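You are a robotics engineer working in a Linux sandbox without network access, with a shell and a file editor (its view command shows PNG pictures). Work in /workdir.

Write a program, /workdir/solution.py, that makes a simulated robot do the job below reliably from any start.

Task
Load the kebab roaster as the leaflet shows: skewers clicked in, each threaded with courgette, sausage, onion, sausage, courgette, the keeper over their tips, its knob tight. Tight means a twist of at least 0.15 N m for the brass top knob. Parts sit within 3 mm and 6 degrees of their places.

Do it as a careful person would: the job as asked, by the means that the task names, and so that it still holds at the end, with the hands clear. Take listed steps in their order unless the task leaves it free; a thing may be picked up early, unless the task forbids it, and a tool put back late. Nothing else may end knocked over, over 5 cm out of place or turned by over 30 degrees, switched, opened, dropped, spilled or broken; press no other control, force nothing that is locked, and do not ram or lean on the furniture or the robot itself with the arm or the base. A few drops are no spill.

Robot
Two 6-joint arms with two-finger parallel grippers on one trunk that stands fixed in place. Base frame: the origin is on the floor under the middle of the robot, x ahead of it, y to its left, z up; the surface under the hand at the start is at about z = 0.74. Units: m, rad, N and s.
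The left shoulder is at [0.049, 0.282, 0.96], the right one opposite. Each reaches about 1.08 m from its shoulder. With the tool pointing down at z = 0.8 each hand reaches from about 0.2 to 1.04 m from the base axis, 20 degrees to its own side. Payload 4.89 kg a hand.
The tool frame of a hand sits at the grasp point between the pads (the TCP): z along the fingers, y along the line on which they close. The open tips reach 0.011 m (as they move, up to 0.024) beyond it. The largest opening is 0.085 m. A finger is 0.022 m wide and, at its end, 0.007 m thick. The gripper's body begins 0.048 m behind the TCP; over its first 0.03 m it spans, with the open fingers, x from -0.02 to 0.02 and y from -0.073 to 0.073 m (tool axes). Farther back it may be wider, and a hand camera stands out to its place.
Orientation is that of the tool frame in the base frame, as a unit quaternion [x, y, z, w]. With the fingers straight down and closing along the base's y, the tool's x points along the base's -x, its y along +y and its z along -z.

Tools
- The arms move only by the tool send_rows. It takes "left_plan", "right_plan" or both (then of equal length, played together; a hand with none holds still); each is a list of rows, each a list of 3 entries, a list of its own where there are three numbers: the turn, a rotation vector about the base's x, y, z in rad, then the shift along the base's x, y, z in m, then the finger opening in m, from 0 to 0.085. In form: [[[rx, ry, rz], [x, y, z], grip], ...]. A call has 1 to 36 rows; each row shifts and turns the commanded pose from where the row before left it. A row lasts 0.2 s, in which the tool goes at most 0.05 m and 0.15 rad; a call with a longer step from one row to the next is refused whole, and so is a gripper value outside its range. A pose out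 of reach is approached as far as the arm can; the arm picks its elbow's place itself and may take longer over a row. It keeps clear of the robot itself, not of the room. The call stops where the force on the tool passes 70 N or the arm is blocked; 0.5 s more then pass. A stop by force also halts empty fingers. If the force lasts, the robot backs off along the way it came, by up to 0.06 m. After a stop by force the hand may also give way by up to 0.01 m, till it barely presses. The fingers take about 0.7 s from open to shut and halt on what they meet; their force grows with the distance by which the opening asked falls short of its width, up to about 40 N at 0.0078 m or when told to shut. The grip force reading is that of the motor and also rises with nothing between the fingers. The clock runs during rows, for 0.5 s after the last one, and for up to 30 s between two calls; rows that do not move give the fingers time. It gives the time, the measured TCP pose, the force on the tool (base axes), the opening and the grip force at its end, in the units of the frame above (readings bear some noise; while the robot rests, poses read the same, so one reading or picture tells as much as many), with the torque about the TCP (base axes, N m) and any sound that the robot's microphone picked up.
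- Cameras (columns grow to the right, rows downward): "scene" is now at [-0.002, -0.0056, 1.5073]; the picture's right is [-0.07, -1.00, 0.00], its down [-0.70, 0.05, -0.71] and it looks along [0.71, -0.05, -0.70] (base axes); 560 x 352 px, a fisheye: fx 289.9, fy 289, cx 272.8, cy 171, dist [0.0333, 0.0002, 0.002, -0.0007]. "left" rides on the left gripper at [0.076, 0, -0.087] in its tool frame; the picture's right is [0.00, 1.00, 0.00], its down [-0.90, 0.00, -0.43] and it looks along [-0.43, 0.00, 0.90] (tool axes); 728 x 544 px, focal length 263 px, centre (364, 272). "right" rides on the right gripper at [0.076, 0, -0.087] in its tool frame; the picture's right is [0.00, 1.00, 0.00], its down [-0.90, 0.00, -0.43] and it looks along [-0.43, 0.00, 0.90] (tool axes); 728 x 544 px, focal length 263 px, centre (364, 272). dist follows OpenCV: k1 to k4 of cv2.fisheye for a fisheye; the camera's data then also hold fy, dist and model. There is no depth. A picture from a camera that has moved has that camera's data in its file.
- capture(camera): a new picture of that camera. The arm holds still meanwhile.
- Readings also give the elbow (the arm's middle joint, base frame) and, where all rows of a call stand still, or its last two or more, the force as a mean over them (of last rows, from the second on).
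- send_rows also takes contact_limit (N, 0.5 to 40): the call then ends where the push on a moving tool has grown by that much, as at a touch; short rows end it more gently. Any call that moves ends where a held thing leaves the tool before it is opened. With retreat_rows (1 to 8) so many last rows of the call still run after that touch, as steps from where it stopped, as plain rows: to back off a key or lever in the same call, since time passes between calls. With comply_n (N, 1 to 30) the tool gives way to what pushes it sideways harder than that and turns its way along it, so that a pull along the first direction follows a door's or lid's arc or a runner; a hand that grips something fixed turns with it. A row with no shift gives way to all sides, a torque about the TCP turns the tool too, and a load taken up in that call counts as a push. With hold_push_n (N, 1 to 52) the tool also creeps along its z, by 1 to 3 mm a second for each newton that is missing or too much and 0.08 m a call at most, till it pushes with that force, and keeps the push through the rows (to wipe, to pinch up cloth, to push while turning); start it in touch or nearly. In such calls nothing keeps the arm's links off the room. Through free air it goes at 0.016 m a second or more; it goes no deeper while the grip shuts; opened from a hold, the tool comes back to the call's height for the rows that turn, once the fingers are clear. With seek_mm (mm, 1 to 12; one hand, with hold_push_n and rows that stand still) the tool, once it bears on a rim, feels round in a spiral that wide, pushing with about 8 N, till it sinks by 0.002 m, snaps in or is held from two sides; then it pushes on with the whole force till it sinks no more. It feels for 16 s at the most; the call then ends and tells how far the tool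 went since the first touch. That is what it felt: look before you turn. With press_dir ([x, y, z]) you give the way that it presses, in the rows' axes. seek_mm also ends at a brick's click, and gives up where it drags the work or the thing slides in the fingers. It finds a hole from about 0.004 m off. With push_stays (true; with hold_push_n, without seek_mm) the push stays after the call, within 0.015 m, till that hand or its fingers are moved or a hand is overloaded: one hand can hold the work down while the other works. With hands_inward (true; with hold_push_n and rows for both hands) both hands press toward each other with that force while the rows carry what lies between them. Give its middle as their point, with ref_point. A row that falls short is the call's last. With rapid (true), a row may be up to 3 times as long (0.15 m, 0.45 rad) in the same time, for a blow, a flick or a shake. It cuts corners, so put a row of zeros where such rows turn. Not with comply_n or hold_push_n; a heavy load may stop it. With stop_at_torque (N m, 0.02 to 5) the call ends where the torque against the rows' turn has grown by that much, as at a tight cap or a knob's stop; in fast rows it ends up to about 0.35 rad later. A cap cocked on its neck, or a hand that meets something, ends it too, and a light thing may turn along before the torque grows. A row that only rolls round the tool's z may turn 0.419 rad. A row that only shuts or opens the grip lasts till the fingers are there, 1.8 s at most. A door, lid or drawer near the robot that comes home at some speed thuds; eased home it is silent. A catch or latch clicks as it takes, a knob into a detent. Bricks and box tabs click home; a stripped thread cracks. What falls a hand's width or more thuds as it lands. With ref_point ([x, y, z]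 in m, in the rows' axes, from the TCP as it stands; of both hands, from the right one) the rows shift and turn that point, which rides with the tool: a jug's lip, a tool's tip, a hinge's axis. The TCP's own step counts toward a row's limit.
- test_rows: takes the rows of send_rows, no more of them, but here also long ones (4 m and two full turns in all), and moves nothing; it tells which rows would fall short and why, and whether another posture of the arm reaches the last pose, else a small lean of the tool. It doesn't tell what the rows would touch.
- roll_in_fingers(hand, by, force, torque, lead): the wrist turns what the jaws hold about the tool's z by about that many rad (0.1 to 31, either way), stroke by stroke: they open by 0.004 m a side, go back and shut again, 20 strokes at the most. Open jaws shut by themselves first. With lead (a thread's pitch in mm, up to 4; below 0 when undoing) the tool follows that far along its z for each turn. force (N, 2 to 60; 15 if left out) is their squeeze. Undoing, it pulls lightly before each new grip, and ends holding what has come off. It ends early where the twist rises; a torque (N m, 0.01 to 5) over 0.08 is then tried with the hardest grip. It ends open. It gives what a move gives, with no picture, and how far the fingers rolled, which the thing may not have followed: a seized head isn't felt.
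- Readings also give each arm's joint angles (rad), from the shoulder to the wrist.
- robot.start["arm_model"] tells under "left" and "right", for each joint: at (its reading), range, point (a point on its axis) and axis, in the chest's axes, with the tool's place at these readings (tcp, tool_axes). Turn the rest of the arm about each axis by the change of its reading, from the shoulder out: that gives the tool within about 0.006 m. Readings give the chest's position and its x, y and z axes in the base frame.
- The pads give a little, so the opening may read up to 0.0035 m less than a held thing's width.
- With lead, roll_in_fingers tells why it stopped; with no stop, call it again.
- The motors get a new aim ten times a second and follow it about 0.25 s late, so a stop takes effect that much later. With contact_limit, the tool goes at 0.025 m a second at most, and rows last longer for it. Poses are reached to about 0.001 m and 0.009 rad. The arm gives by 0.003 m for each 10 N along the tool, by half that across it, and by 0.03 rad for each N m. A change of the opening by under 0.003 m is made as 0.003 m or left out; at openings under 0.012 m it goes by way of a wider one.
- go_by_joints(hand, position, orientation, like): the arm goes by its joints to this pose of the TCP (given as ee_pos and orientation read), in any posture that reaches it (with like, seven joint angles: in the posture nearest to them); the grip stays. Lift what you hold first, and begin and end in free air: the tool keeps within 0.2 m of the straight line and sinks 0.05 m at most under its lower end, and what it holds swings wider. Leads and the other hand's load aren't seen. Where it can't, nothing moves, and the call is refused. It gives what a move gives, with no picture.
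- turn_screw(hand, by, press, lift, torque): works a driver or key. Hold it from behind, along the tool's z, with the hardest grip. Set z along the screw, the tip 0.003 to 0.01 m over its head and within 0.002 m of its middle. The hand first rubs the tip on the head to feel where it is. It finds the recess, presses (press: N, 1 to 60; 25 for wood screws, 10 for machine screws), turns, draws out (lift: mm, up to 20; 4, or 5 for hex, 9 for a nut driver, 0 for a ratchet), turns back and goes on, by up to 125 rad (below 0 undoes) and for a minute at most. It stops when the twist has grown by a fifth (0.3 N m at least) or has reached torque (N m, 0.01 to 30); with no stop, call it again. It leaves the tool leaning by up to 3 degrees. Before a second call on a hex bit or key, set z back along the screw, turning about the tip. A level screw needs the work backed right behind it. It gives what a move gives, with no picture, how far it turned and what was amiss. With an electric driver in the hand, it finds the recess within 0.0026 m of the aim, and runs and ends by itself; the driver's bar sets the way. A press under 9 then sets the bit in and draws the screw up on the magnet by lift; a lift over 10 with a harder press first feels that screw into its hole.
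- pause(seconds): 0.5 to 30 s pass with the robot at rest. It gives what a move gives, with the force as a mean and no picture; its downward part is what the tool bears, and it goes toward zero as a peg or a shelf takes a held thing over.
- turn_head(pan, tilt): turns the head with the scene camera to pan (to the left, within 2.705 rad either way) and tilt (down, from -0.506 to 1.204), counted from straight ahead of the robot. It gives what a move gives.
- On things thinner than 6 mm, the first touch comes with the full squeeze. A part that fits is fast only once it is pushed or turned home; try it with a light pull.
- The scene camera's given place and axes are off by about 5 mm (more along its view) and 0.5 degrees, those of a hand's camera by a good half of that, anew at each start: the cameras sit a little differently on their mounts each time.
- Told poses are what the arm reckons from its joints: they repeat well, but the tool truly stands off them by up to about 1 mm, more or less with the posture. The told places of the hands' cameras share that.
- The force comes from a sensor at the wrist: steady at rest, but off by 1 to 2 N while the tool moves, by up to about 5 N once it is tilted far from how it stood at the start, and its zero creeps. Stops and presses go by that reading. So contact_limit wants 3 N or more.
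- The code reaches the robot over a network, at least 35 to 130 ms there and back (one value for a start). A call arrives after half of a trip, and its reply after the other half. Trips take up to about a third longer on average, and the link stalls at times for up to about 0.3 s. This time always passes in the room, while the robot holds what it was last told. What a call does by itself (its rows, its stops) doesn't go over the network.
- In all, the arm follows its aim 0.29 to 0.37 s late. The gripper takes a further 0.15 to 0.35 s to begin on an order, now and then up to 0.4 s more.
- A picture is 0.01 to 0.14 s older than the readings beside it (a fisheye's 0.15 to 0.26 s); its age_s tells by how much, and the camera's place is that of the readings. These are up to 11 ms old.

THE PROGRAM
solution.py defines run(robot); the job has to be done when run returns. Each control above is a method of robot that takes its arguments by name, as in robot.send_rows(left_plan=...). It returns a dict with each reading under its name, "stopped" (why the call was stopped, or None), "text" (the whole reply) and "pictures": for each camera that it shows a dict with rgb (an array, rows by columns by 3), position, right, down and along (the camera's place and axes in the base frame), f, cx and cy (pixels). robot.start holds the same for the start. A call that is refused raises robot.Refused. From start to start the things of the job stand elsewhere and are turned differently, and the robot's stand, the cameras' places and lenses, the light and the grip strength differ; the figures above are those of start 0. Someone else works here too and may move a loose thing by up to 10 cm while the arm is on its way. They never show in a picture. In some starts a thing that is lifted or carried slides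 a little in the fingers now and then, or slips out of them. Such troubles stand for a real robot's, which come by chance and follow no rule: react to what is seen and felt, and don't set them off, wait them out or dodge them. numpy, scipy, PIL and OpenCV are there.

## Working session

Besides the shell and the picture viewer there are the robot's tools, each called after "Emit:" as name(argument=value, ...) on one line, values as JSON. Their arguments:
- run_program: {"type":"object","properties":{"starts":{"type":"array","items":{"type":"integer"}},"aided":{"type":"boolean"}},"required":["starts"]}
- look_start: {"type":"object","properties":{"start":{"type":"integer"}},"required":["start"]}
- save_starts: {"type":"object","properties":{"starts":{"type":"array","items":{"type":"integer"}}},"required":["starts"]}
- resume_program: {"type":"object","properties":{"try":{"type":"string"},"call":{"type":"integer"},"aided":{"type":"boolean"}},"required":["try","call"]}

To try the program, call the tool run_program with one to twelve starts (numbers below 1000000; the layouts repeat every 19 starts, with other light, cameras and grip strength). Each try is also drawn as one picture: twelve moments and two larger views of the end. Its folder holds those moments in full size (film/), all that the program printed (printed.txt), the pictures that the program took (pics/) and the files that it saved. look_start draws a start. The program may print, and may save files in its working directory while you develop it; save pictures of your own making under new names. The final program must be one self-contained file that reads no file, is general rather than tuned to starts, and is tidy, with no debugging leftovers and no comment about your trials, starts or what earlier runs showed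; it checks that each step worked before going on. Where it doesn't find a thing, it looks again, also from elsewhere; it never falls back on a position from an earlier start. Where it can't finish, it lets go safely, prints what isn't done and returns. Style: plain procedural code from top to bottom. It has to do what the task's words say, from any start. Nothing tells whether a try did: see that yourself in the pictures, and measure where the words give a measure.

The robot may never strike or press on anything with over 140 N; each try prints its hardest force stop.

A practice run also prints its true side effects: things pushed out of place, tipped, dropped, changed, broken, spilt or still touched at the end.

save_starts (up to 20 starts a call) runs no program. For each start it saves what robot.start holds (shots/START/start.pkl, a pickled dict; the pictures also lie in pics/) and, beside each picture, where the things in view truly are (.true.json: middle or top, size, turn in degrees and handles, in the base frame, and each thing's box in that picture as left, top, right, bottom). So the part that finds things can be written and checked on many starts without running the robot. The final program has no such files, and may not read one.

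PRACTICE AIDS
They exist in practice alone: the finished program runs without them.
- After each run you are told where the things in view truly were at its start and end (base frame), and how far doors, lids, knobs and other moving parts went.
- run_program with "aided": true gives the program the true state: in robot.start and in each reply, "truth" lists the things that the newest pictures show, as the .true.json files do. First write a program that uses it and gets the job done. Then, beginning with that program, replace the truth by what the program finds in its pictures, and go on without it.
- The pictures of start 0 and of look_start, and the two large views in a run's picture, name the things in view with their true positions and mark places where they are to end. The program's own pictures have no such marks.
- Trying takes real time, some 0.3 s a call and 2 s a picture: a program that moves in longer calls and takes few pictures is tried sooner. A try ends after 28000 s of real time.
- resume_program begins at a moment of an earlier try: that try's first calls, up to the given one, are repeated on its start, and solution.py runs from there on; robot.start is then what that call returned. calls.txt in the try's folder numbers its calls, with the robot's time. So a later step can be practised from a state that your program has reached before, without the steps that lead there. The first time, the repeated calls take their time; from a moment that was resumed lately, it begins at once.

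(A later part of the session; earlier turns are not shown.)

Emit:
run_program(starts=[42,21,22,24,25,26,28,29])

```text
start 42: the program ran to its end; ended at 1158 s after 555 calls; force stops 0; side effects: none; picture: runs/021_start42/film.png
truly, at the start (base frame, m): courgette round middle [0.719, 0.135, 0.762], turned 117.0 degrees; courgette round middle [0.845, 0.322, 0.762], turned -151.0 degrees; courgette round middle [0.956, 0.276, 0.758], turned 57.0 degrees; sausage chunk middle [0.809, -0.227, 0.764], turned 144.0 degrees; sausage chunk middle [0.711, -0.33, 0.764], turned -31.0 degrees; sausage chunk middle [0.732, -0.515, 0.757], turned -81.0 degrees; red onion round middle [0.876, -0.323, 0.76], turned 2.0 degrees; red onion round middle [0.688, -0.045, 0.76], turned 3.0 degrees; red onion round middle [0.74, 0.288, 0.76], turned 88.0 degrees; sausage chunk middle [0.811, -0.372, 0.764], turned 46.0 degrees; sausage chunk middle [0.781, -0.488, 0.764], turned 62.0 degrees; sausage chunk middle [0.919, -0.388, 0.764], turned -41.0 degrees; courgette round middle [0.94, 0.162, 0.762], turned -87.0 degrees; courgette round middle [0.753, 0.209, 0.762], turned -31.0 degrees; courgette round middle [0.645, 0.152, 0.762], turned 179.0 degrees; three-armed keeper middle [0.858, 0.22, 0.759], turned -90.0 degrees
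truly, at the end (base frame, m): courgette round middle [0.854, -0.029, 0.789], turned 3.0 degrees; courgette round middle [0.854, -0.028, 0.874], turned 134.0 degrees; courgette round middle [0.854, -0.112, 0.874], turned -2.0 degrees; sausage chunk middle [0.854, -0.112, 0.852], turned -112.0 degrees; sausage chunk middle [0.854, -0.112, 0.811], turned 73.0 degrees; sausage chunk middle [0.782, -0.07, 0.852], turned -173.0 degrees; red onion round middle [0.854, -0.112, 0.831], turned -26.0 degrees; red onion round middle [0.782, -0.069, 0.831], turned 87.0 degrees; sausage chunk middle [0.783, -0.07, 0.811], turned 43.0 degrees; sausage chunk middle [0.854, -0.029, 0.811], turned -57.0 degrees; courgette round middle [0.783, -0.069, 0.874], turned -87.0 degrees; courgette round middle [0.783, -0.07, 0.789], turned -12.0 degrees; courgette round middle [0.854, -0.112, 0.789], turned -75.0 degrees; three-armed keeper middle [0.818, -0.069, 0.901], turned -91.0 degrees; skewer middle [0.782, -0.07, 0.833], turned -90.0 degrees; skewer middle [0.854, -0.028, 0.833], turned -173.0 degrees
 File "solution.py", line 223, in move
    return send(hand, poses[1:], **options)
  File "solution.py", line 212, in send
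    if not take_reply(hand, state["robot"].send_rows(**{hand + "_plan": steps[first:first + 36]}, **options)):
                            ~~~~~~~~~~~~~~~~~~~~~~~~^^^^^^^^^^^^^^^^^^^^^^^^^^^^^^^^^^^^^^^^^^^^^^^^^^^^^^^^
  File "solution.py", line 1469, in call
    if state.get('reply') and state['reply']['time_s'] > T_MAX or LAST.get('mishaps', 0) > MISHAPS: raise SystemError('dev limit')
                                                                                                    ^^^^^^^^^^^^^^^^^^^^^^^^^^^^^^
SystemError: dev limit

[556  1158s v139] END cpu 328

start 21: the program ran to its end; ended at 1222 s after 557 calls; force stops 0; side effects: none; picture: runs/021_start21/film.png
truly, at the start (base frame, m): courgette round middle [0.646, 0.452, 0.762], turned 86.0 degrees; courgette round middle [0.712, 0.523, 0.757], turned -117.0 degrees; courgette round middle [0.629, 0.372, 0.762], turned -28.0 degrees; sausage chunk middle [0.74, -0.295, 0.764], turned -94.0 degrees; sausage chunk middle [0.509, -0.257, 0.757], turned -60.0 degrees; sausage chunk middle [0.51, -0.1, 0.757], turned 17.0 degrees; red onion round middle [0.678, -0.06, 0.76], turned -101.0 degrees; red onion round middle [0.596, -0.207, 0.76], turned 92.0 degrees; red onion round middle [0.555, 0.189, 0.76], turned 74.0 degrees; sausage chunk middle [0.875, -0.16, 0.753], turned -83.0 degrees; sausage chunk middle [0.737, -0.074, 0.764], turned -44.0 degrees; sausage chunk middle [0.576, -0.108, 0.764], turned -110.0 degrees; courgette round middle [0.571, 0.527, 0.756], turned 123.0 degrees; courgette round middle [0.648, 0.306, 0.762], turned 172.0 degrees; courgette round middle [0.655, 0.247, 0.762], turned -7.0 degrees; three-armed keeper middle [0.783, 0.346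, 0.759], turned 105.0 degrees
truly, at the end (base frame, m): courgette round middle [0.752, 0.035, 0.874], turned 56.0 degrees; courgette round middle [0.68, 0.077, 0.874], turned 171.0 degrees; courgette round middle [0.752, 0.035, 0.789], turned 118.0 degrees; sausage chunk middle [0.68, 0.077, 0.811], turned -96.0 degrees; sausage chunk middle [0.752, 0.035, 0.852], turned 63.0 degrees; sausage chunk middle [0.752, 0.118, 0.852], turned 45.0 degrees; red onion round middle [0.681, 0.076, 0.831], turned -102.0 degrees; red onion round middle [0.752, 0.036, 0.831], turned 63.0 degrees; red onion round middle [0.752, 0.118, 0.831], turned 106.0 degrees; sausage chunk middle [0.681, 0.076, 0.852], turned -166.0 degrees; sausage chunk middle [0.752, 0.118, 0.811], turned -28.0 degrees; sausage chunk middle [0.752, 0.034, 0.811], turned -133.0 degrees; courgette round middle [0.752, 0.117, 0.789], turned 101.0 degrees; courgette round middle [0.752, 0.119, 0.874], turned -172.0 degrees; courgette round middle [0.68, 0.077, 0.789], turned 51.0 degrees; three-armed keeper middle [0.734, 0.087, 0.901], turned 150.0 degrees

Trying again: the knob did not find its stud.

The roaster is loaded and its knob is tight.
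[557  1222s v132] END cpu 172

start 22: the program ran to its end; ended at 1162 s after 543 calls; force stops 0; side effects: none; picture: runs/021_start22/film.png
truly, at the start (base frame, m): courgette round middle [0.579, 0.319, 0.759], turned 175.0 degrees; courgette round middle [0.488, 0.209, 0.762], turned -37.0 degrees; courgette round middle [0.601, 0.084, 0.762], turned 177.0 degrees; sausage chunk middle [0.479, -0.492, 0.764], turned 86.0 degrees; sausage chunk middle [0.678, -0.464, 0.764], turned -162.0 degrees; sausage chunk middle [0.602, -0.364, 0.764], turned -98.0 degrees; red onion round middle [0.525, -0.254, 0.76], turned -166.0 degrees; red onion round middle [0.534, -0.131, 0.76], turned -128.0 degrees; red onion round middle [0.539, 0.02, 0.76], turned 108.0 degrees; sausage chunk middle [0.668, -0.368, 0.764], turned -85.0 degrees; sausage chunk middle [0.639, -0.237, 0.764], turned -74.0 degrees; sausage chunk middle [0.816, -0.363, 0.753], turned -87.0 degrees; courgette round middle [0.785, 0.154, 0.762], turned 113.0 degrees; courgette round middle [0.719, 0.153, 0.762], turned 7.0 degrees; courgette round middle [0.46, 0.316, 0.757], turned -71.0 degrees; three-armed keeper middle [0.715, 0.297, 0.759], turned 117.0 degrees
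truly, at the end (base frame, m): courgette round middle [0.633, -0.12, 0.874], turned -110.0 degrees; courgette round middle [0.705, -0.078, 0.789], turned -19.0 degrees; courgette round middle [0.705, -0.162, 0.789], turned 146.0 degrees; sausage chunk middle [0.705, -0.162, 0.811], turned 177.0 degrees; sausage chunk middle [0.704, -0.161, 0.852], turned -57.0 degrees; sausage chunk middle [0.705, -0.078, 0.811], turned -72.0 degrees; red onion round middle [0.705, -0.161, 0.831], turned 166.0 degrees; red onion round middle [0.634, -0.12, 0.831], turned -165.0 degrees; red onion round middle [0.705, -0.079, 0.831], turned 134.0 degrees; sausage chunk middle [0.634, -0.12, 0.811], turned -81.0 degrees; sausage chunk middle [0.704, -0.079, 0.852], turned 121.0 degrees; sausage chunk middle [0.633, -0.119, 0.852], turned -149.0 degrees; courgette round middle [0.704, -0.161, 0.874], turned 69.0 degrees; courgette round middle [0.632, -0.12, 0.789], turned 10.0 degrees; courgette round middle [0.705, -0.078, 0.874], turned -26.0 degrees; three-armed keeper middle [0.687, -0.109, 0.901], turned 150.0 degrees
Trying again: the hand was stopped on its way.
Trying again: the sausage is not where it was.

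The roaster is loaded and its knob is tight.
[543  1162s v127] END cpu 157

start 24: the program ran to its end; ended at 1156 s after 512 calls; force stops 0; side effects: none; picture: runs/021_start24/film.png
truly, at the start (base frame, m): courgette round middle [0.579, 0.473, 0.757], turned -112.0 degrees; courgette round middle [0.529, 0.247, 0.762], turned 63.0 degrees; courgette round middle [0.624, 0.373, 0.762], turned -90.0 degrees; sausage chunk middle [0.5, -0.106, 0.754], turned -91.0 degrees; sausage chunk middle [0.62, -0.334, 0.764], turned 77.0 degrees; sausage chunk middle [0.537, -0.235, 0.764], turned -134.0 degrees; red onion round middle [0.692, -0.114, 0.76], turned 169.0 degrees; red onion round middle [0.606, -0.196, 0.76], turned 150.0 degrees; red onion round middle [0.674, 0.29, 0.76], turned 87.0 degrees; sausage chunk middle [0.792, -0.331, 0.764], turned 138.0 degrees; sausage chunk middle [0.736, -0.279, 0.764], turned 166.0 degrees; sausage chunk middle [0.787, -0.162, 0.764], turned -115.0 degrees; courgette round middle [0.644, 0.197, 0.762], turned -112.0 degrees; courgette round middle [0.821, 0.27, 0.762], turned -43.0 degrees; courgette round middle [0.843, 0.195, 0.762], turned 88.0 degrees; three-armed keeper middle [0.822, 0.388, 0.759], turned 43.0 degrees
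truly, at the end (base frame, m): courgette round middle [0.683, 0.029, 0.874], turned 175.0 degrees; courgette round middle [0.754, 0.07, 0.789], turned -42.0 degrees; courgette round middle [0.754, -0.012, 0.789], turned -111.0 degrees; sausage chunk middle [0.683, 0.029, 0.852], turned 0.0 degrees; sausage chunk middle [0.754, 0.07, 0.811], turned -33.0 degrees; sausage chunk middle [0.754, -0.013, 0.811], turned -165.0 degrees; red onion round middle [0.683, 0.029, 0.831], turned 156.0 degrees; red onion round middle [0.755, -0.012, 0.831], turned 120.0 degrees; red onion round middle [0.754, 0.071, 0.831], turned 116.0 degrees; sausage chunk middle [0.755, -0.013, 0.852], turned 108.0 degrees; sausage chunk middle [0.683, 0.029, 0.811], turned 165.0 degrees; sausage chunk middle [0.754, 0.071, 0.852], turned -129.0 degrees; courgette round middle [0.683, 0.029, 0.789], turned -112.0 degrees; courgette round middle [0.754, 0.071, 0.874], turned 16.0 degrees; courgette round middle [0.755, -0.012, 0.874], turned 58.0 degrees; three-armed keeper middle [0.737, 0.019, 0.901], turned 30.0 degrees
Trying again: the courgette is not where it was.

The roaster is loaded and its knob is tight.
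[512  1156s v116] END cpu 170

start 25: the program ran to its end; ended at 1162 s after 511 calls; force stops 0; side effects: none; picture: runs/021_start25/film.png
truly, at the start (base frame, m): courgette round middle [0.681, 0.34, 0.762], turned -73.0 degrees; courgette round middle [0.606, 0.177, 0.762], turned -22.0 degrees; courgette round middle [0.668, 0.25, 0.762], turned -145.0 degrees; sausage chunk middle [0.641, -0.48, 0.753], turned 174.0 degrees; sausage chunk middle [0.785, -0.32, 0.764], turned 155.0 degrees; sausage chunk middle [0.443, -0.204, 0.753], turned -95.0 degrees; red onion round middle [0.523, -0.133, 0.76], turned 3.0 degrees; red onion round middle [0.502, -0.048, 0.76], turned -74.0 degrees; red onion round middle [0.5, 0.062, 0.76], turned 11.0 degrees; sausage chunk middle [0.529, -0.222, 0.764], turned -98.0 degrees; sausage chunk middle [0.611, -0.361, 0.764], turned -12.0 degrees; sausage chunk middle [0.691, -0.28, 0.764], turned 172.0 degrees; courgette round middle [0.527, 0.303, 0.762], turned -2.0 degrees; courgette round middle [0.594, 0.328, 0.762], turned 71.0 degrees; courgette round middle [0.536, 0.425, 0.757], turned -91.0 degrees; three-armed keeper middle [0.76, 0.223, 0.759], turned 95.0 degrees
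truly, at the end (base frame, m): courgette round middle [0.633, -0.02, 0.789], turned -80.0 degrees; courgette round middle [0.704, 0.022, 0.789], turned 12.0 degrees; courgette round middle [0.705, -0.062, 0.874], turned 169.0 degrees; sausage chunk middle [0.633, -0.02, 0.852], turned 29.0 degrees; sausage chunk middle [0.705, -0.062, 0.852], turned 125.0 degrees; sausage chunk middle [0.704, 0.021, 0.852], turned -75.0 degrees; red onion round middle [0.705, -0.062, 0.831], turned -26.0 degrees; red onion round middle [0.633, -0.02, 0.831], turned -75.0 degrees; red onion round middle [0.705, 0.022, 0.831], turned 43.0 degrees; sausage chunk middle [0.705, -0.061, 0.811], turned -133.0 degrees; sausage chunk middle [0.704, 0.021, 0.811], turned -124.0 degrees; sausage chunk middle [0.633, -0.02, 0.811], turned 168.0 degrees; courgette round middle [0.705, -0.061, 0.789], turned 102.0 degrees; courgette round middle [0.705, 0.021, 0.874], turned 101.0 degrees; courgette round middle [0.633, -0.02, 0.874], turned -16.0 degrees; three-armed keeper middle [0.687, -0.009, 0.901], turned 149.0 degrees


The roaster is loaded and its knob is tight.
[511  1162s v121] END cpu 225

start 26: the program ran to its end; ended at 1106 s after 481 calls; force stops 0; side effects: none; picture: runs/021_start26/film.png
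truly, at the start (base frame, m): courgette round middle [0.792, 0.433, 0.762], turned 39.0 degrees; courgette round middle [0.583, 0.413, 0.762], turned -4.0 degrees; courgette round middle [0.646, 0.262, 0.762], turned -82.0 degrees; sausage chunk middle [0.71, -0.269, 0.764], turned -15.0 degrees; sausage chunk middle [0.785, -0.128, 0.764], turned -108.0 degrees; sausage chunk middle [0.627, -0.396, 0.764], turned 138.0 degrees; red onion round middle [0.643, -0.143, 0.76], turned 133.0 degrees; red onion round middle [0.814, -0.185, 0.76], turned 28.0 degrees; red onion round middle [0.624, 0.069, 0.76], turned -144.0 degrees; sausage chunk middle [0.56, -0.077, 0.757], turned -70.0 degrees; sausage chunk middle [0.761, -0.225, 0.764], turned 100.0 degrees; sausage chunk middle [0.67, -0.212, 0.764], turned -38.0 degrees; courgette round middle [0.674, 0.43, 0.762], turned -73.0 degrees; courgette round middle [0.619, 0.34, 0.762], turned 131.0 degrees; courgette round middle [0.712, 0.183, 0.762], turned 97.0 degrees; three-armed keeper middle [0.846, 0.305, 0.759], turned -11.0 degrees
truly, at the end (base frame, m): courgette round middle [0.734, 0.032, 0.874], turned 39.0 degrees; courgette round middle [0.805, 0.073, 0.789], turned 46.0 degrees; courgette round middle [0.733, 0.032, 0.789], turned -79.0 degrees; sausage chunk middle [0.734, 0.031, 0.811], turned -18.0 degrees; sausage chunk middle [0.734, 0.032, 0.852], turned -109.0 degrees; sausage chunk middle [0.805, -0.01, 0.811], turned 96.0 degrees; red onion round middle [0.805, -0.011, 0.831], turned 105.0 degrees; red onion round middle [0.734, 0.031, 0.831], turned -45.0 degrees; red onion round middle [0.805, 0.072, 0.831], turned -112.0 degrees; sausage chunk middle [0.805, 0.072, 0.852], turned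 -40.0 degrees; sausage chunk middle [0.805, -0.01, 0.852], turned 70.0 degrees; sausage chunk middle [0.806, 0.073, 0.811], turned -23.0 degrees; courgette round middle [0.806, 0.073, 0.874], turned -44.0 degrees; courgette round middle [0.804, -0.01, 0.789], turned -113.0 degrees; courgette round middle [0.804, -0.01, 0.874], turned 66.0 degrees; three-armed keeper middle [0.787, 0.02, 0.901], turned 29.0 degrees
Trying again: the sausage is not where it was.
The roaster is loaded and its knob is tight.
[481  1106s v105] END cpu 147

start 28: the program ran to its end; ended at 1079 s after 484 calls; force stops 0; side effects: none; picture: runs/021_start28/film.png
truly, at the start (base frame, m): courgette round middle [0.538, 0.249, 0.762], turned -137.0 degrees; courgette round middle [0.787, 0.238, 0.762], turned -167.0 degrees; courgette round middle [0.602, 0.071, 0.762], turned -69.0 degrees; sausage chunk middle [0.697, -0.496, 0.764], turned -178.0 degrees; sausage chunk middle [0.711, -0.444, 0.764], turned 24.0 degrees; sausage chunk middle [0.546, -0.248, 0.764], turned -21.0 degrees; red onion round middle [0.575, -0.119, 0.76], turned 69.0 degrees; red onion round middle [0.564, -0.05, 0.76], turned 165.0 degrees; red onion round middle [0.694, -0.291, 0.76], turned -34.0 degrees; sausage chunk middle [0.749, -0.397, 0.764], turned 89.0 degrees; sausage chunk middle [0.557, -0.374, 0.764], turned -45.0 degrees; sausage chunk middle [0.836, -0.356, 0.764], turned -32.0 degrees; courgette round middle [0.513, 0.365, 0.757], turned 21.0 degrees; courgette round middle [0.737, 0.336, 0.762], turned -166.0 degrees; courgette round middle [0.672, 0.056, 0.762], turned -176.0 degrees; three-armed keeper middle [0.672, 0.192, 0.759], turned -11.0 degrees
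truly, at the end (base frame, m): courgette round middle [0.755, -0.028, 0.789], turned -102.0 degrees; courgette round middle [0.756, -0.028, 0.874], turned -136.0 degrees; courgette round middle [0.755, -0.112, 0.789], turned -102.0 degrees; sausage chunk middle [0.682, -0.071, 0.811], turned 133.0 degrees; sausage chunk middle [0.755, -0.111, 0.852], turned 114.0 degrees; sausage chunk middle [0.755, -0.029, 0.811], turned 14.0 degrees; red onion round middle [0.755, -0.111, 0.831], turned 71.0 degrees; red onion round middle [0.755, -0.028, 0.831], turned -165.0 degrees; red onion round middle [0.683, -0.07, 0.831], turned -35.0 degrees; sausage chunk middle [0.755, -0.028, 0.852], turned 118.0 degrees; sausage chunk middle [0.756, -0.111, 0.811], turned -72.0 degrees; sausage chunk middle [0.683, -0.069, 0.852], turned -32.0 degrees; courgette round middle [0.684, -0.071, 0.789], turned 45.0 degrees; courgette round middle [0.683, -0.07, 0.874], turned -144.0 degrees; courgette round middle [0.756, -0.112, 0.874], turned 169.0 degrees; three-armed keeper middle [0.737, -0.081, 0.901], turned 30.0 degrees
Trying again: the hand was stopped on its way.
The roaster is loaded and its knob is tight.
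[484  1079s v108] END cpu 130

start 29: the program ran to its end; ended at 1177 s after 519 calls; force stops 0; side effects: none; picture: runs/021_start29/film.png
truly, at the start (base frame, m): courgette round middle [0.702, 0.425, 0.757], turned 48.0 degrees; courgette round middle [0.549, 0.308, 0.762], turned 170.0 degrees; courgette round middle [0.52, 0.427, 0.756], turned -146.0 degrees; sausage chunk middle [0.498, -0.286, 0.753], turned -88.0 degrees; sausage chunk middle [0.557, -0.471, 0.753], turned 0.0 degrees; sausage chunk middle [0.73, -0.176, 0.764], turned 114.0 degrees; red onion round middle [0.571, -0.373, 0.76], turned -49.0 degrees; red onion round middle [0.832, -0.166, 0.76], turned 97.0 degrees; red onion round middle [0.624, 0.269, 0.76], turned 81.0 degrees; sausage chunk middle [0.741, -0.379, 0.764], turned 127.0 degrees; sausage chunk middle [0.691, -0.251, 0.764], turned 74.0 degrees; sausage chunk middle [0.623, -0.182, 0.764], turned 26.0 degrees; courgette round middle [0.549, 0.237, 0.762], turned 31.0 degrees; courgette round middle [0.579, -0.011, 0.762], turned -29.0 degrees; courgette round middle [0.628, 0.161, 0.762], turned -165.0 degrees; three-armed keeper middle [0.733, 0.29, 0.759], turned -144.0 degrees
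truly, at the end (base frame, m): courgette round middle [0.684, -0.021, 0.874], turned -41.0 degrees; courgette round middle [0.755, 0.022, 0.789], turned 159.0 degrees; courgette round middle [0.755, 0.021, 0.874], turned -53.0 degrees; sausage chunk middle [0.755, 0.022, 0.852], turned -120.0 degrees; sausage chunk middle [0.683, -0.021, 0.852], turned -1.0 degrees; sausage chunk middle [0.754, -0.062, 0.852], turned -156.0 degrees; red onion round middle [0.755, -0.062, 0.831], turned -74.0 degrees; red onion round middle [0.683, -0.021, 0.831], turned 100.0 degrees; red onion round middle [0.755, 0.022, 0.831], turned 108.0 degrees; sausage chunk middle [0.683, -0.02, 0.811], turned 133.0 degrees; sausage chunk middle [0.754, 0.021, 0.811], turned 109.0 degrees; sausage chunk middle [0.754, -0.062, 0.811], turned -4.0 degrees; courgette round middle [0.756, -0.062, 0.789], turned 2.0 degrees; courgette round middle [0.682, -0.021, 0.789], turned -28.0 degrees; courgette round middle [0.755, -0.063, 0.874], turned 166.0 degrees; three-armed keeper middle [0.719, -0.021, 0.901], turned -90.0 degrees


The roaster is loaded and its knob is tight.
[519  1177s v123] END cpu 250
```

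```bash
cd /workdir && python3 dev/tr.py 021_start42 | tail -80
```

```text
 [ 52] send_rows {'contact_limit': 5} row 1: CONTACT [] z 0.8606 F [1.2, 0.4, 1.4]
 [ 75] send_rows {'contact_limit': 5} row 1: CONTACT [] z 0.8604 F [-0.2, -0.1, 1.0]
 [ 95] send_rows {'contact_limit': 5} row 1: CONTACT [] z 0.8607 F [0.3, -0.2, 0.6]
[108 197s v30] inspected courgette [0.9557 0.2767 0.7576] tilt 24
 [124] send_rows {'contact_limit': 4} row 8: CONTACT [] z 0.9257 F [0.8, -0.2, 0.2]
[179 345s v46] inspected sausage [ 0.7318 -0.5144 0.7562] tilt 30
[197 381s v50] in place sausage True 0.28
[216 425s v54] in place sausage True 0.28
 [287] send_rows {'contact_limit': 4} row 8: CONTACT [] z 0.9271 F [-0.8, -0.3, -0.5]
 [327] send_rows {} row 7: the held thing left the tool [] z 0.8657 F [0.3, 0.7, -0.1]
Trying again: the hand was stopped on its way.
[327 638s v77] RECOVER
[335 650s v80] found [('sausage', [0.897, -0.27, 0.763], 0)] missing {}
[354 685s v84] in place sausage True 0.26
[420 818s v98] set down
[433 840s v102] inspected courgette [0.6614 0.0067 0.7604] tilt 0
 [464] send_rows {} row 2: the held thing left the tool [] z 0.8233 F [0.1, -0.1, -0.9]
Trying again: the hand was stopped as it rose.
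[464 895s v108] RECOVER
[472 909s v111] found [('keeper', [0.87, 0.22, 0.76], 0)] missing {}
[495 948s v118] inspected knob [ 0.6291 -0.0689 0.7681] tilt 31
 [511] send_rows {'contact_limit': 4} row 8: CONTACT [] z 0.9532 F [0.8, 1.0, 0.6]
 [512] send_rows {'hold_push_n': 8, 'seek_mm': 5, 'press_dir': [0, 0, -1]} row 2: it sank and bears again, or is held from two sides [] z 0.9466 F [0.9, -0.6, 1.2]
 [514] send_rows {} None ['heard: thud'] z 0.9459 F [0.0, 0.6, 1.3]
 [516] roll_in_fingers {'rolled': 0.0} the jaws are shut, and hold nothing [] z 0.9428 F [0.7, -0.6, -0.2]
Trying again: the knob left its stud.
[516 986s v121] RECOVER
[524 1001s v124] refit knob [ 0.83 -0.069 0.923] False edge -0.04 moved [0. 0. 0.]
[524 1001s v124] lost knob [ 0.8299 -0.069 0.9226]
[524 1001s v124] found [] missing {'knob': 1}
[530 1022s v127] found [('knob', [0.847, -0.083, 0.774], 91)] missing {}
[536 1037s v130] inspected knob [ 0.8467 -0.0824 0.7752] tilt 93
Trying again: no knob can be gripped.
[536 1037s v130] RECOVER
Trying again: no knob can be gripped.
[543 1078s v133] RECOVER
Trying again: no knob can be gripped.
[549 1118s v136] RECOVER
Trying again: no knob can be gripped.
[555 1158s v139] RECOVER
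y", line 1032, in view_from
 travel(hand, pose, WIDE)
 ~~~~~~^^^^^^^^^^^^^^^^^^
 File "solution.py", line 1020, in travel
 if not move(hand, *way, over, over, end, end):
 ~~~~^^^^^^^^^^^^^^^^^^^^^^^^^^^^^^^^^^
 File "solution.py", line 223, in move
 return send(hand, poses[1:], **options)
 File "solution.py", line 212, in send
 if not take_reply(hand, state["robot"].send_rows(**{hand + "_plan": steps[first:first + 36]}, **options)):
 ~~~~~~~~~~~~~~~~~~~~~~~~^^^^^^^^^^^^^^^^^^^^^^^^^^^^^^^^^^^^^^^^^^^^^^^^^^^^^^^^
 File "solution.py", line 1469, in call
 if state.get('reply') and state['reply']['time_s'] > T_MAX or LAST.get('mishaps', 0) > MISHAPS: raise SystemError('dev limit')
 ^^^^^^^^^^^^^^^^^^^^^^^^^^^^^^
SystemError: dev limit
[556 1158s v139] END cpu 328
```

```bash
cd /workdir && wc -l src/*.py && cat src/p7_job.py
```

```text
  351 src/p1_core.py
  165 src/p2_fit.py
   75 src/p3_room.py
  195 src/p4_find.py
  215 src/p5_plan.py
  168 src/p6_look.py
  279 src/p7_job.py
 1448 total


# ---------------------------------------------------------------- handling

SKEWER_SEAT, HUB_TOP, THREAD_START, THREAD_LEAD, KNOB_TORQUE = 0.012, 0.1563, 0.1613, 1.0, 0.25
STRAIGHT = (0, -8, 8, -16, 16)
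SLANTED = [slant * sign for slant in (0, 15, 30, 40, 45, 50, 60, 75, 90, 105, 120, 130, 135, 140, 150, 165, 180) for sign in (1, -1)][1:-1]
UPRIGHT, LYING = (0, 11), (79, 106)
ASIDES = 0.001 * np.array([[0, 0, 0], [0, 0, 0], [-2, 0, 0], [2, 0, 0], [0, 1.5, 0], [0, -1.5, 0], [-3.5, 0, 0], [3.5, 0, 0]])


def holding(hand, kind):
    width = SHAPES[kind]["width"]
    return 0.6 * width < opening(hand) < width + 0.004 and state["reply"][hand + "_grip_force"] > 3


def pick_up(hand, thing, hold, play):
    kind, width = thing["kind"], SHAPES[thing["kind"]]["width"]
    grasp = compose(thing["pose"], invert(hold))
    thing["failures"].append((hand, grasp[1]))
    travel(hand, backed_off(kind, grasp), width + play)
    gone = gone_from([look(hand)], place_of(thing), 0.13)
    if gone and len(thing["failures"]) == 1:
        raise Failed(f"the {gone[0]['kind']} is not where it was")
    grasp = compose(thing["pose"], invert(hold))
    if not settle(hand, backed_off(kind, grasp), tolerance=0.001):
        raise Failed(f"the {kind} is out of reach")
    move_by(hand, grasp[0] - backed_off(kind, grasp)[0], step=0.005, contact_limit=5)
    if np.linalg.norm(tool_pose(hand)[0] - grasp[0]) > 0.005:
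        raise Failed(f"the fingers met something by the {kind}")
    if not refit([look(hand)], thing) and len(thing["failures"]) <= 2:
        raise Failed(f"the {kind} is not between the fingers")
    error = (compose(thing["pose"], invert(hold))[0] - tool_pose(hand)[0]) * [1, 1, 0]
    if np.linalg.norm(error) > 0.0012:
        move_by(hand, error)
    hold = compose(invert(tool_pose(hand)), thing["pose"])
    set_grip(hand, width - 0.0045 if kind in FOOD else 0)
    if not holding(hand, kind):
        raise Failed(f"the {kind} was not caught")
    hold = hold[0], turn(-np.cross(hold[1][:, 2], [0, 1, 0]) * hold[1][1, 2]) @ hold[1]
    state["load"], state["hold"] = thing, shifted(hold, -middle_of(kind, hold) * [0, 1, 0])
    thing["failures"].pop()


def let_go(hand):
    set_grip(hand, SHAPES[state["load"]["kind"]]["width"] + 0.01)
    state["load"] = None


def empty_holders():
    """The holders that have no skewer in them, as berths."""
    places = [compose(invert(state["roaster"]), holder["pose"])[0] for holder in loose("holder")
              if all(gap(holder["pose"][0], skewer["pose"][0]) > 0.005 or skewer is state["load"] for skewer in loose("skewer"))]
    return [dict(kind="skewer", place=at_height(place, 0), entry=HOLDER_HEIGHT, caught=HOLDER_HEIGHT - 0.005, seat=IN_HOLDER[2])
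            for place in places]


def set_down(hand, tilt_ranges):
    """Put the held thing on a free spot of the board, upright if that can be done; a skewer into a holder."""
    thing, points = state["load"], obstacles(state["load"])
    if thing["kind"] == "skewer" and empty_holders():
        bring_in(hand, empty_holders())
        let_go(hand)
        return
    kind, shape, spots = thing["kind"], SHAPES[thing["kind"]], free_spots(points)
    poses = [best_spot(hand, kind, state["hold"], points, spots, tilts)[1] for tilts in tilt_ranges]
    pose = next((pose for pose in poses if pose), None)
    if pose is None:
        raise Failed(f"there is no place to put the {kind} down")
    travel(hand, shifted(pose, 0.03 * UP))
    refit_load(look(hand))
    points = skin(shape, thing["pose"])
    boxes = hand_boxes(shape["width"] + 0.01, shape["width"])
    move_by(hand, -min((points[:, 2] - ground(points)).min(), floor_gap(boxes, tool_pose(hand)) - 0.002) * UP,
            step=0.004, contact_limit=4)
    thing.update(pose=right_way_up(kind, compose(tool_pose(hand), state["hold"])), inspected=False)
    let_go(hand)
    move_by(hand, 0.04 * UP, step=0.02)
    inspect(thing)


def foot_height(hand):
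    return compose(tool_pose(hand), state["hold"])[0][2] - state["roaster"][0][2]


def line_up(hand, berth, spin, aside):
    """Look at the held thing and the roaster, and bring the one just over its berth on the other."""
    for _ in range(4):
        view = look(hand)
        refit_load(view)
        refit_roaster(view)
        goal = shifted(compose(berth_pose(berth, berth["entry"] + HOVER), spin), aside)
        if berth_cost(hand, berth, spin, state["hold"], obstacles(state["load"])) == np.inf:
            raise Failed(f"the {berth['kind']} sits badly in the hand")
        p, R = compose(invert(goal), state["load"]["pose"])
        if not settle(hand, compose(goal, invert(state["hold"])), state["hold"][0]):
            raise Failed(f"the hand was stopped over the {berth['kind']}'s place")
        if np.linalg.norm(p) < 0.005 and Rotation.from_matrix(R).magnitude() < 0.08:
            return


def lower_in(hand, berth, spin):
    """Lower the held thing into its berth under a force guard, trying a little to the side where it catches."""
    for attempt, aside in enumerate(ASIDES):
        line_up(hand, berth, spin, tool_pose(hand)[1] @ aside)
        lowest = release_height(berth, state["hold"])
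        if move_by(hand, (max(berth["entry"] - 0.008, lowest) - foot_height(hand)) * UP, step=0.002, contact_limit=4):
            move_by(hand, (lowest - foot_height(hand)) * UP, step=0.005, contact_limit=5)
        if not holding(hand, berth["kind"]):
            raise Failed(f"the {berth['kind']} left the hand")
        if foot_height(hand) < berth["caught"]:
            return
        early = foot_height(hand) - berth["entry"] - 0.0008
        if attempt == 0 and abs(early) < 0.012:
            # The height of the touch tells what the picture can't: the distance from the camera.
            sight = state["hold"][0] - CAMERA_PLACE
            state["hold"] = shifted(state["hold"], early * sight / sight[2])
        move_by(hand, (berth["entry"] + HOVER - foot_height(hand)) * UP, step=0.01)
    raise Failed(f"the {berth['kind']} would not go in")


def click_in(hand):
    """Press the skewer home with the palm."""
    for _ in range(2):
        state["heard"] = []
        rest(hand, 10, hold_push_n=50, press_dir=[0, 0, -1])
        rest(hand, 4, hold_push_n=2, press_dir=[0, 0, -1])
        if any("snap" in sound or "click" in sound for sound in state["heard"]):
            return
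    raise Failed("the skewer did not click in")


def start_thread(hand):
    """Feel the knob down its stud till the thread begins."""
    rest(hand, hold_push_n=8, seek_mm=5, press_dir=[0, 0, -1])
    if "sank" not in state["reply"]["text"]:
        raise Failed("the knob did not find its stud")
    rest(hand, 4, hold_push_n=2, press_dir=[0, 0, -1])


def tighten(hand):
    """Run the knob down with the hand on its axis, till a fresh grip meets the full torque at once."""
    over_knob = THREAD_START + holds("knob", [0])[0][1][0][2]
    settle(hand, (state["roaster"][0] + over_knob * UP, tool_axes(yaw_and_lean(tool_pose(hand)[1])[0])))
    for _ in range(8):
        reply = state["robot"].roll_in_fingers(hand=hand, by=31, force=20, torque=KNOB_TORQUE, lead=THREAD_LEAD)
        take_reply(hand, reply)
        state["grip"][hand] = opening(hand)
        if opening(hand) < SHAPES["knob"]["width"] / 2:
            raise Failed("the knob left its stud")
        if "torque asked for" in reply["text"] and reply["fingers rolled"] < 0.3:
            if tool_pose(hand)[0][2] > state["roaster"][0][2] + over_knob - 0.002:
                raise Stuck("the knob binds before it is down")
            return
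    raise Stuck("the knob did not come tight")


def bring_in(hand, berths):
    """Carry the held thing to one of the berths and lower it in. Gives the berth."""
    thing = state["load"]
    cost, berth, spin = best_berth(hand, thing["kind"], state["hold"], obstacles(thing), berths)
    if cost == np.inf:
        raise Failed(f"the {thing['kind']} sits badly in the hand")
    travel(hand, compose(compose(berth_pose(berth, berth["entry"] + HOVER), spin), invert(state["hold"])))
    lower_in(hand, berth, spin)
    thing["pose"] = compose(berth_pose(berth, berth["seat"]), spin)
    return berth


def put_in(hand, berths):
    thing, kind = state["load"], state["load"]["kind"]
    berth = bring_in(hand, berths)
    if kind == "skewer":
        click_in(hand)
    if kind == "knob":
        start_thread(hand)
    let_go(hand)
    if kind == "knob":
        tighten(hand)
    thing["fitted"] = True
    top = state["roaster"][0][2] + max(berth["entry"], berth["seat"] + SHAPES[kind]["solids"][:, 4].max())
    move_by(hand, (top + 0.032 - tool_pose(hand)[0][2]) * UP, step=0.025)
    rest(hand)
    if not is_in_place([look(hand)], thing):
        forget(thing)
        raise Failed(f"the {kind} is not in its place")
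    berths[:] = [other for other in berths if other is not berth]


def is_in_place(views, thing):
    shape, others = SHAPES[thing["kind"]], blockers(views, place_of(thing), thing)
    pose = fit_pose(views, shape, thing["pose"], [0.001, 0.001, 0.001, 0.02, 0.02, 0.02], (3, 2, 1.5), others)
    return scores(views, shape, pose, others)[0] > 0.2


def carry_one(kind, berths):
    """Bring a thing of this kind into a berth; failing that, to where and how it is easier to take."""
    for height in (0.2, 0.14):
        if not loose(kind):
            search([kind], state["aim"][state["hand"]][0], height=height)
    if not loose(kind):
        raise Stuck(f"no {kind} was found")
    for thing in loose(kind):
        if not thing["inspected"] and (kind == "knob" or kind in FOOD and (tilt_of(thing["pose"]) > 0.07 or thing["failures"])):
            inspect(thing)
    for limit in (MARGINAL, np.inf):
        plan = plan_pick(loose(kind), STRAIGHT[:1] if kind == "knob" else STRAIGHT, limit, best_berth, berths)
        if plan:
            pick_up(*plan)
            put_in(plan[0], berths)
            return
        for tilts in (UPRIGHT, LYING):
            plan = plan_pick(loose(kind), SLANTED, limit, best_spot, free_spots(obstacles()), tilts)
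            if plan:
                pick_up(*plan)
                set_down(plan[0], (UPRIGHT, LYING))
                return
    raise Failed(f"no {kind} can be gripped")


def recover():
    """After a mishap: put down what is still held, and look the place over."""
    hand, load = state["hand"], state["load"]
    place = tool_pose(hand)[0]
    if load and holding(hand, load["kind"]):
        set_down(hand, (UPRIGHT, LYING, (0, 180)))
    elif load:
        forget(load)
        let_go(hand)
    elif not opening(hand) > state["grip"][hand] - 0.002 or state["grip"][hand] < 0.02:
        set_grip(hand, opening(hand) + 0.012)
    take_stock(look_round(place, 0.2), place)
    search(NEEDED, place, 0.3)


def fill(kind, places, entry, caught, seat):
    """Put a thing of this kind at each of the places on the roaster.

    Its foot meets the place at the height entry, has gone in once it is below caught, and ends at seat.
    """
    berths = [dict(kind=kind, place=place, entry=entry, caught=caught, seat=seat) for place in places]
    troubled = False
    for _ in range(16):
        try:
            if troubled:
                recover()
            troubled = False
            carry_one(kind, berths)
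        except Failed as reason:
            print(f"Trying again: {reason}.")
            troubled = True
        if not berths:
            return
    raise Stuck(f"{len(berths)} of the {kind} places are still empty")


def steps():
    tip, seat, axis = SKEWER_SEAT + SKEWER_LENGTH, SKEWER_SEAT + COLLAR_HIGH, [np.zeros(3)]
    yield "skewer", SOCKETS, SOCKET_TOP, SOCKET_TOP - 0.0035, SKEWER_SEAT
    for kind in LAYERS:
        yield kind, SOCKETS, tip, tip - 0.015, seat
        seat += SHAPES[kind]["height"]
    yield "keeper", axis, STUD_TOP, tip - 0.003, POST_SHOULDER
    yield "knob", axis, STUD_TOP, STUD_TOP + 0.004, HUB_TOP


def run(robot):
    begin(robot)
    todo = list(steps())
    try:
        survey()
        search(NEEDED, state["aim"][state["hand"]][0])
        while todo:
            fill(*todo[0])
            todo.pop(0)
        print("The roaster is loaded and its knob is tight.")
    except (Failed, Stuck) as reason:
        print(f"Stopped: {reason}. Not done: {', '.join(step[0] for step in todo)}.")
    travel(state["hand"], parking(state["hand"]))
```

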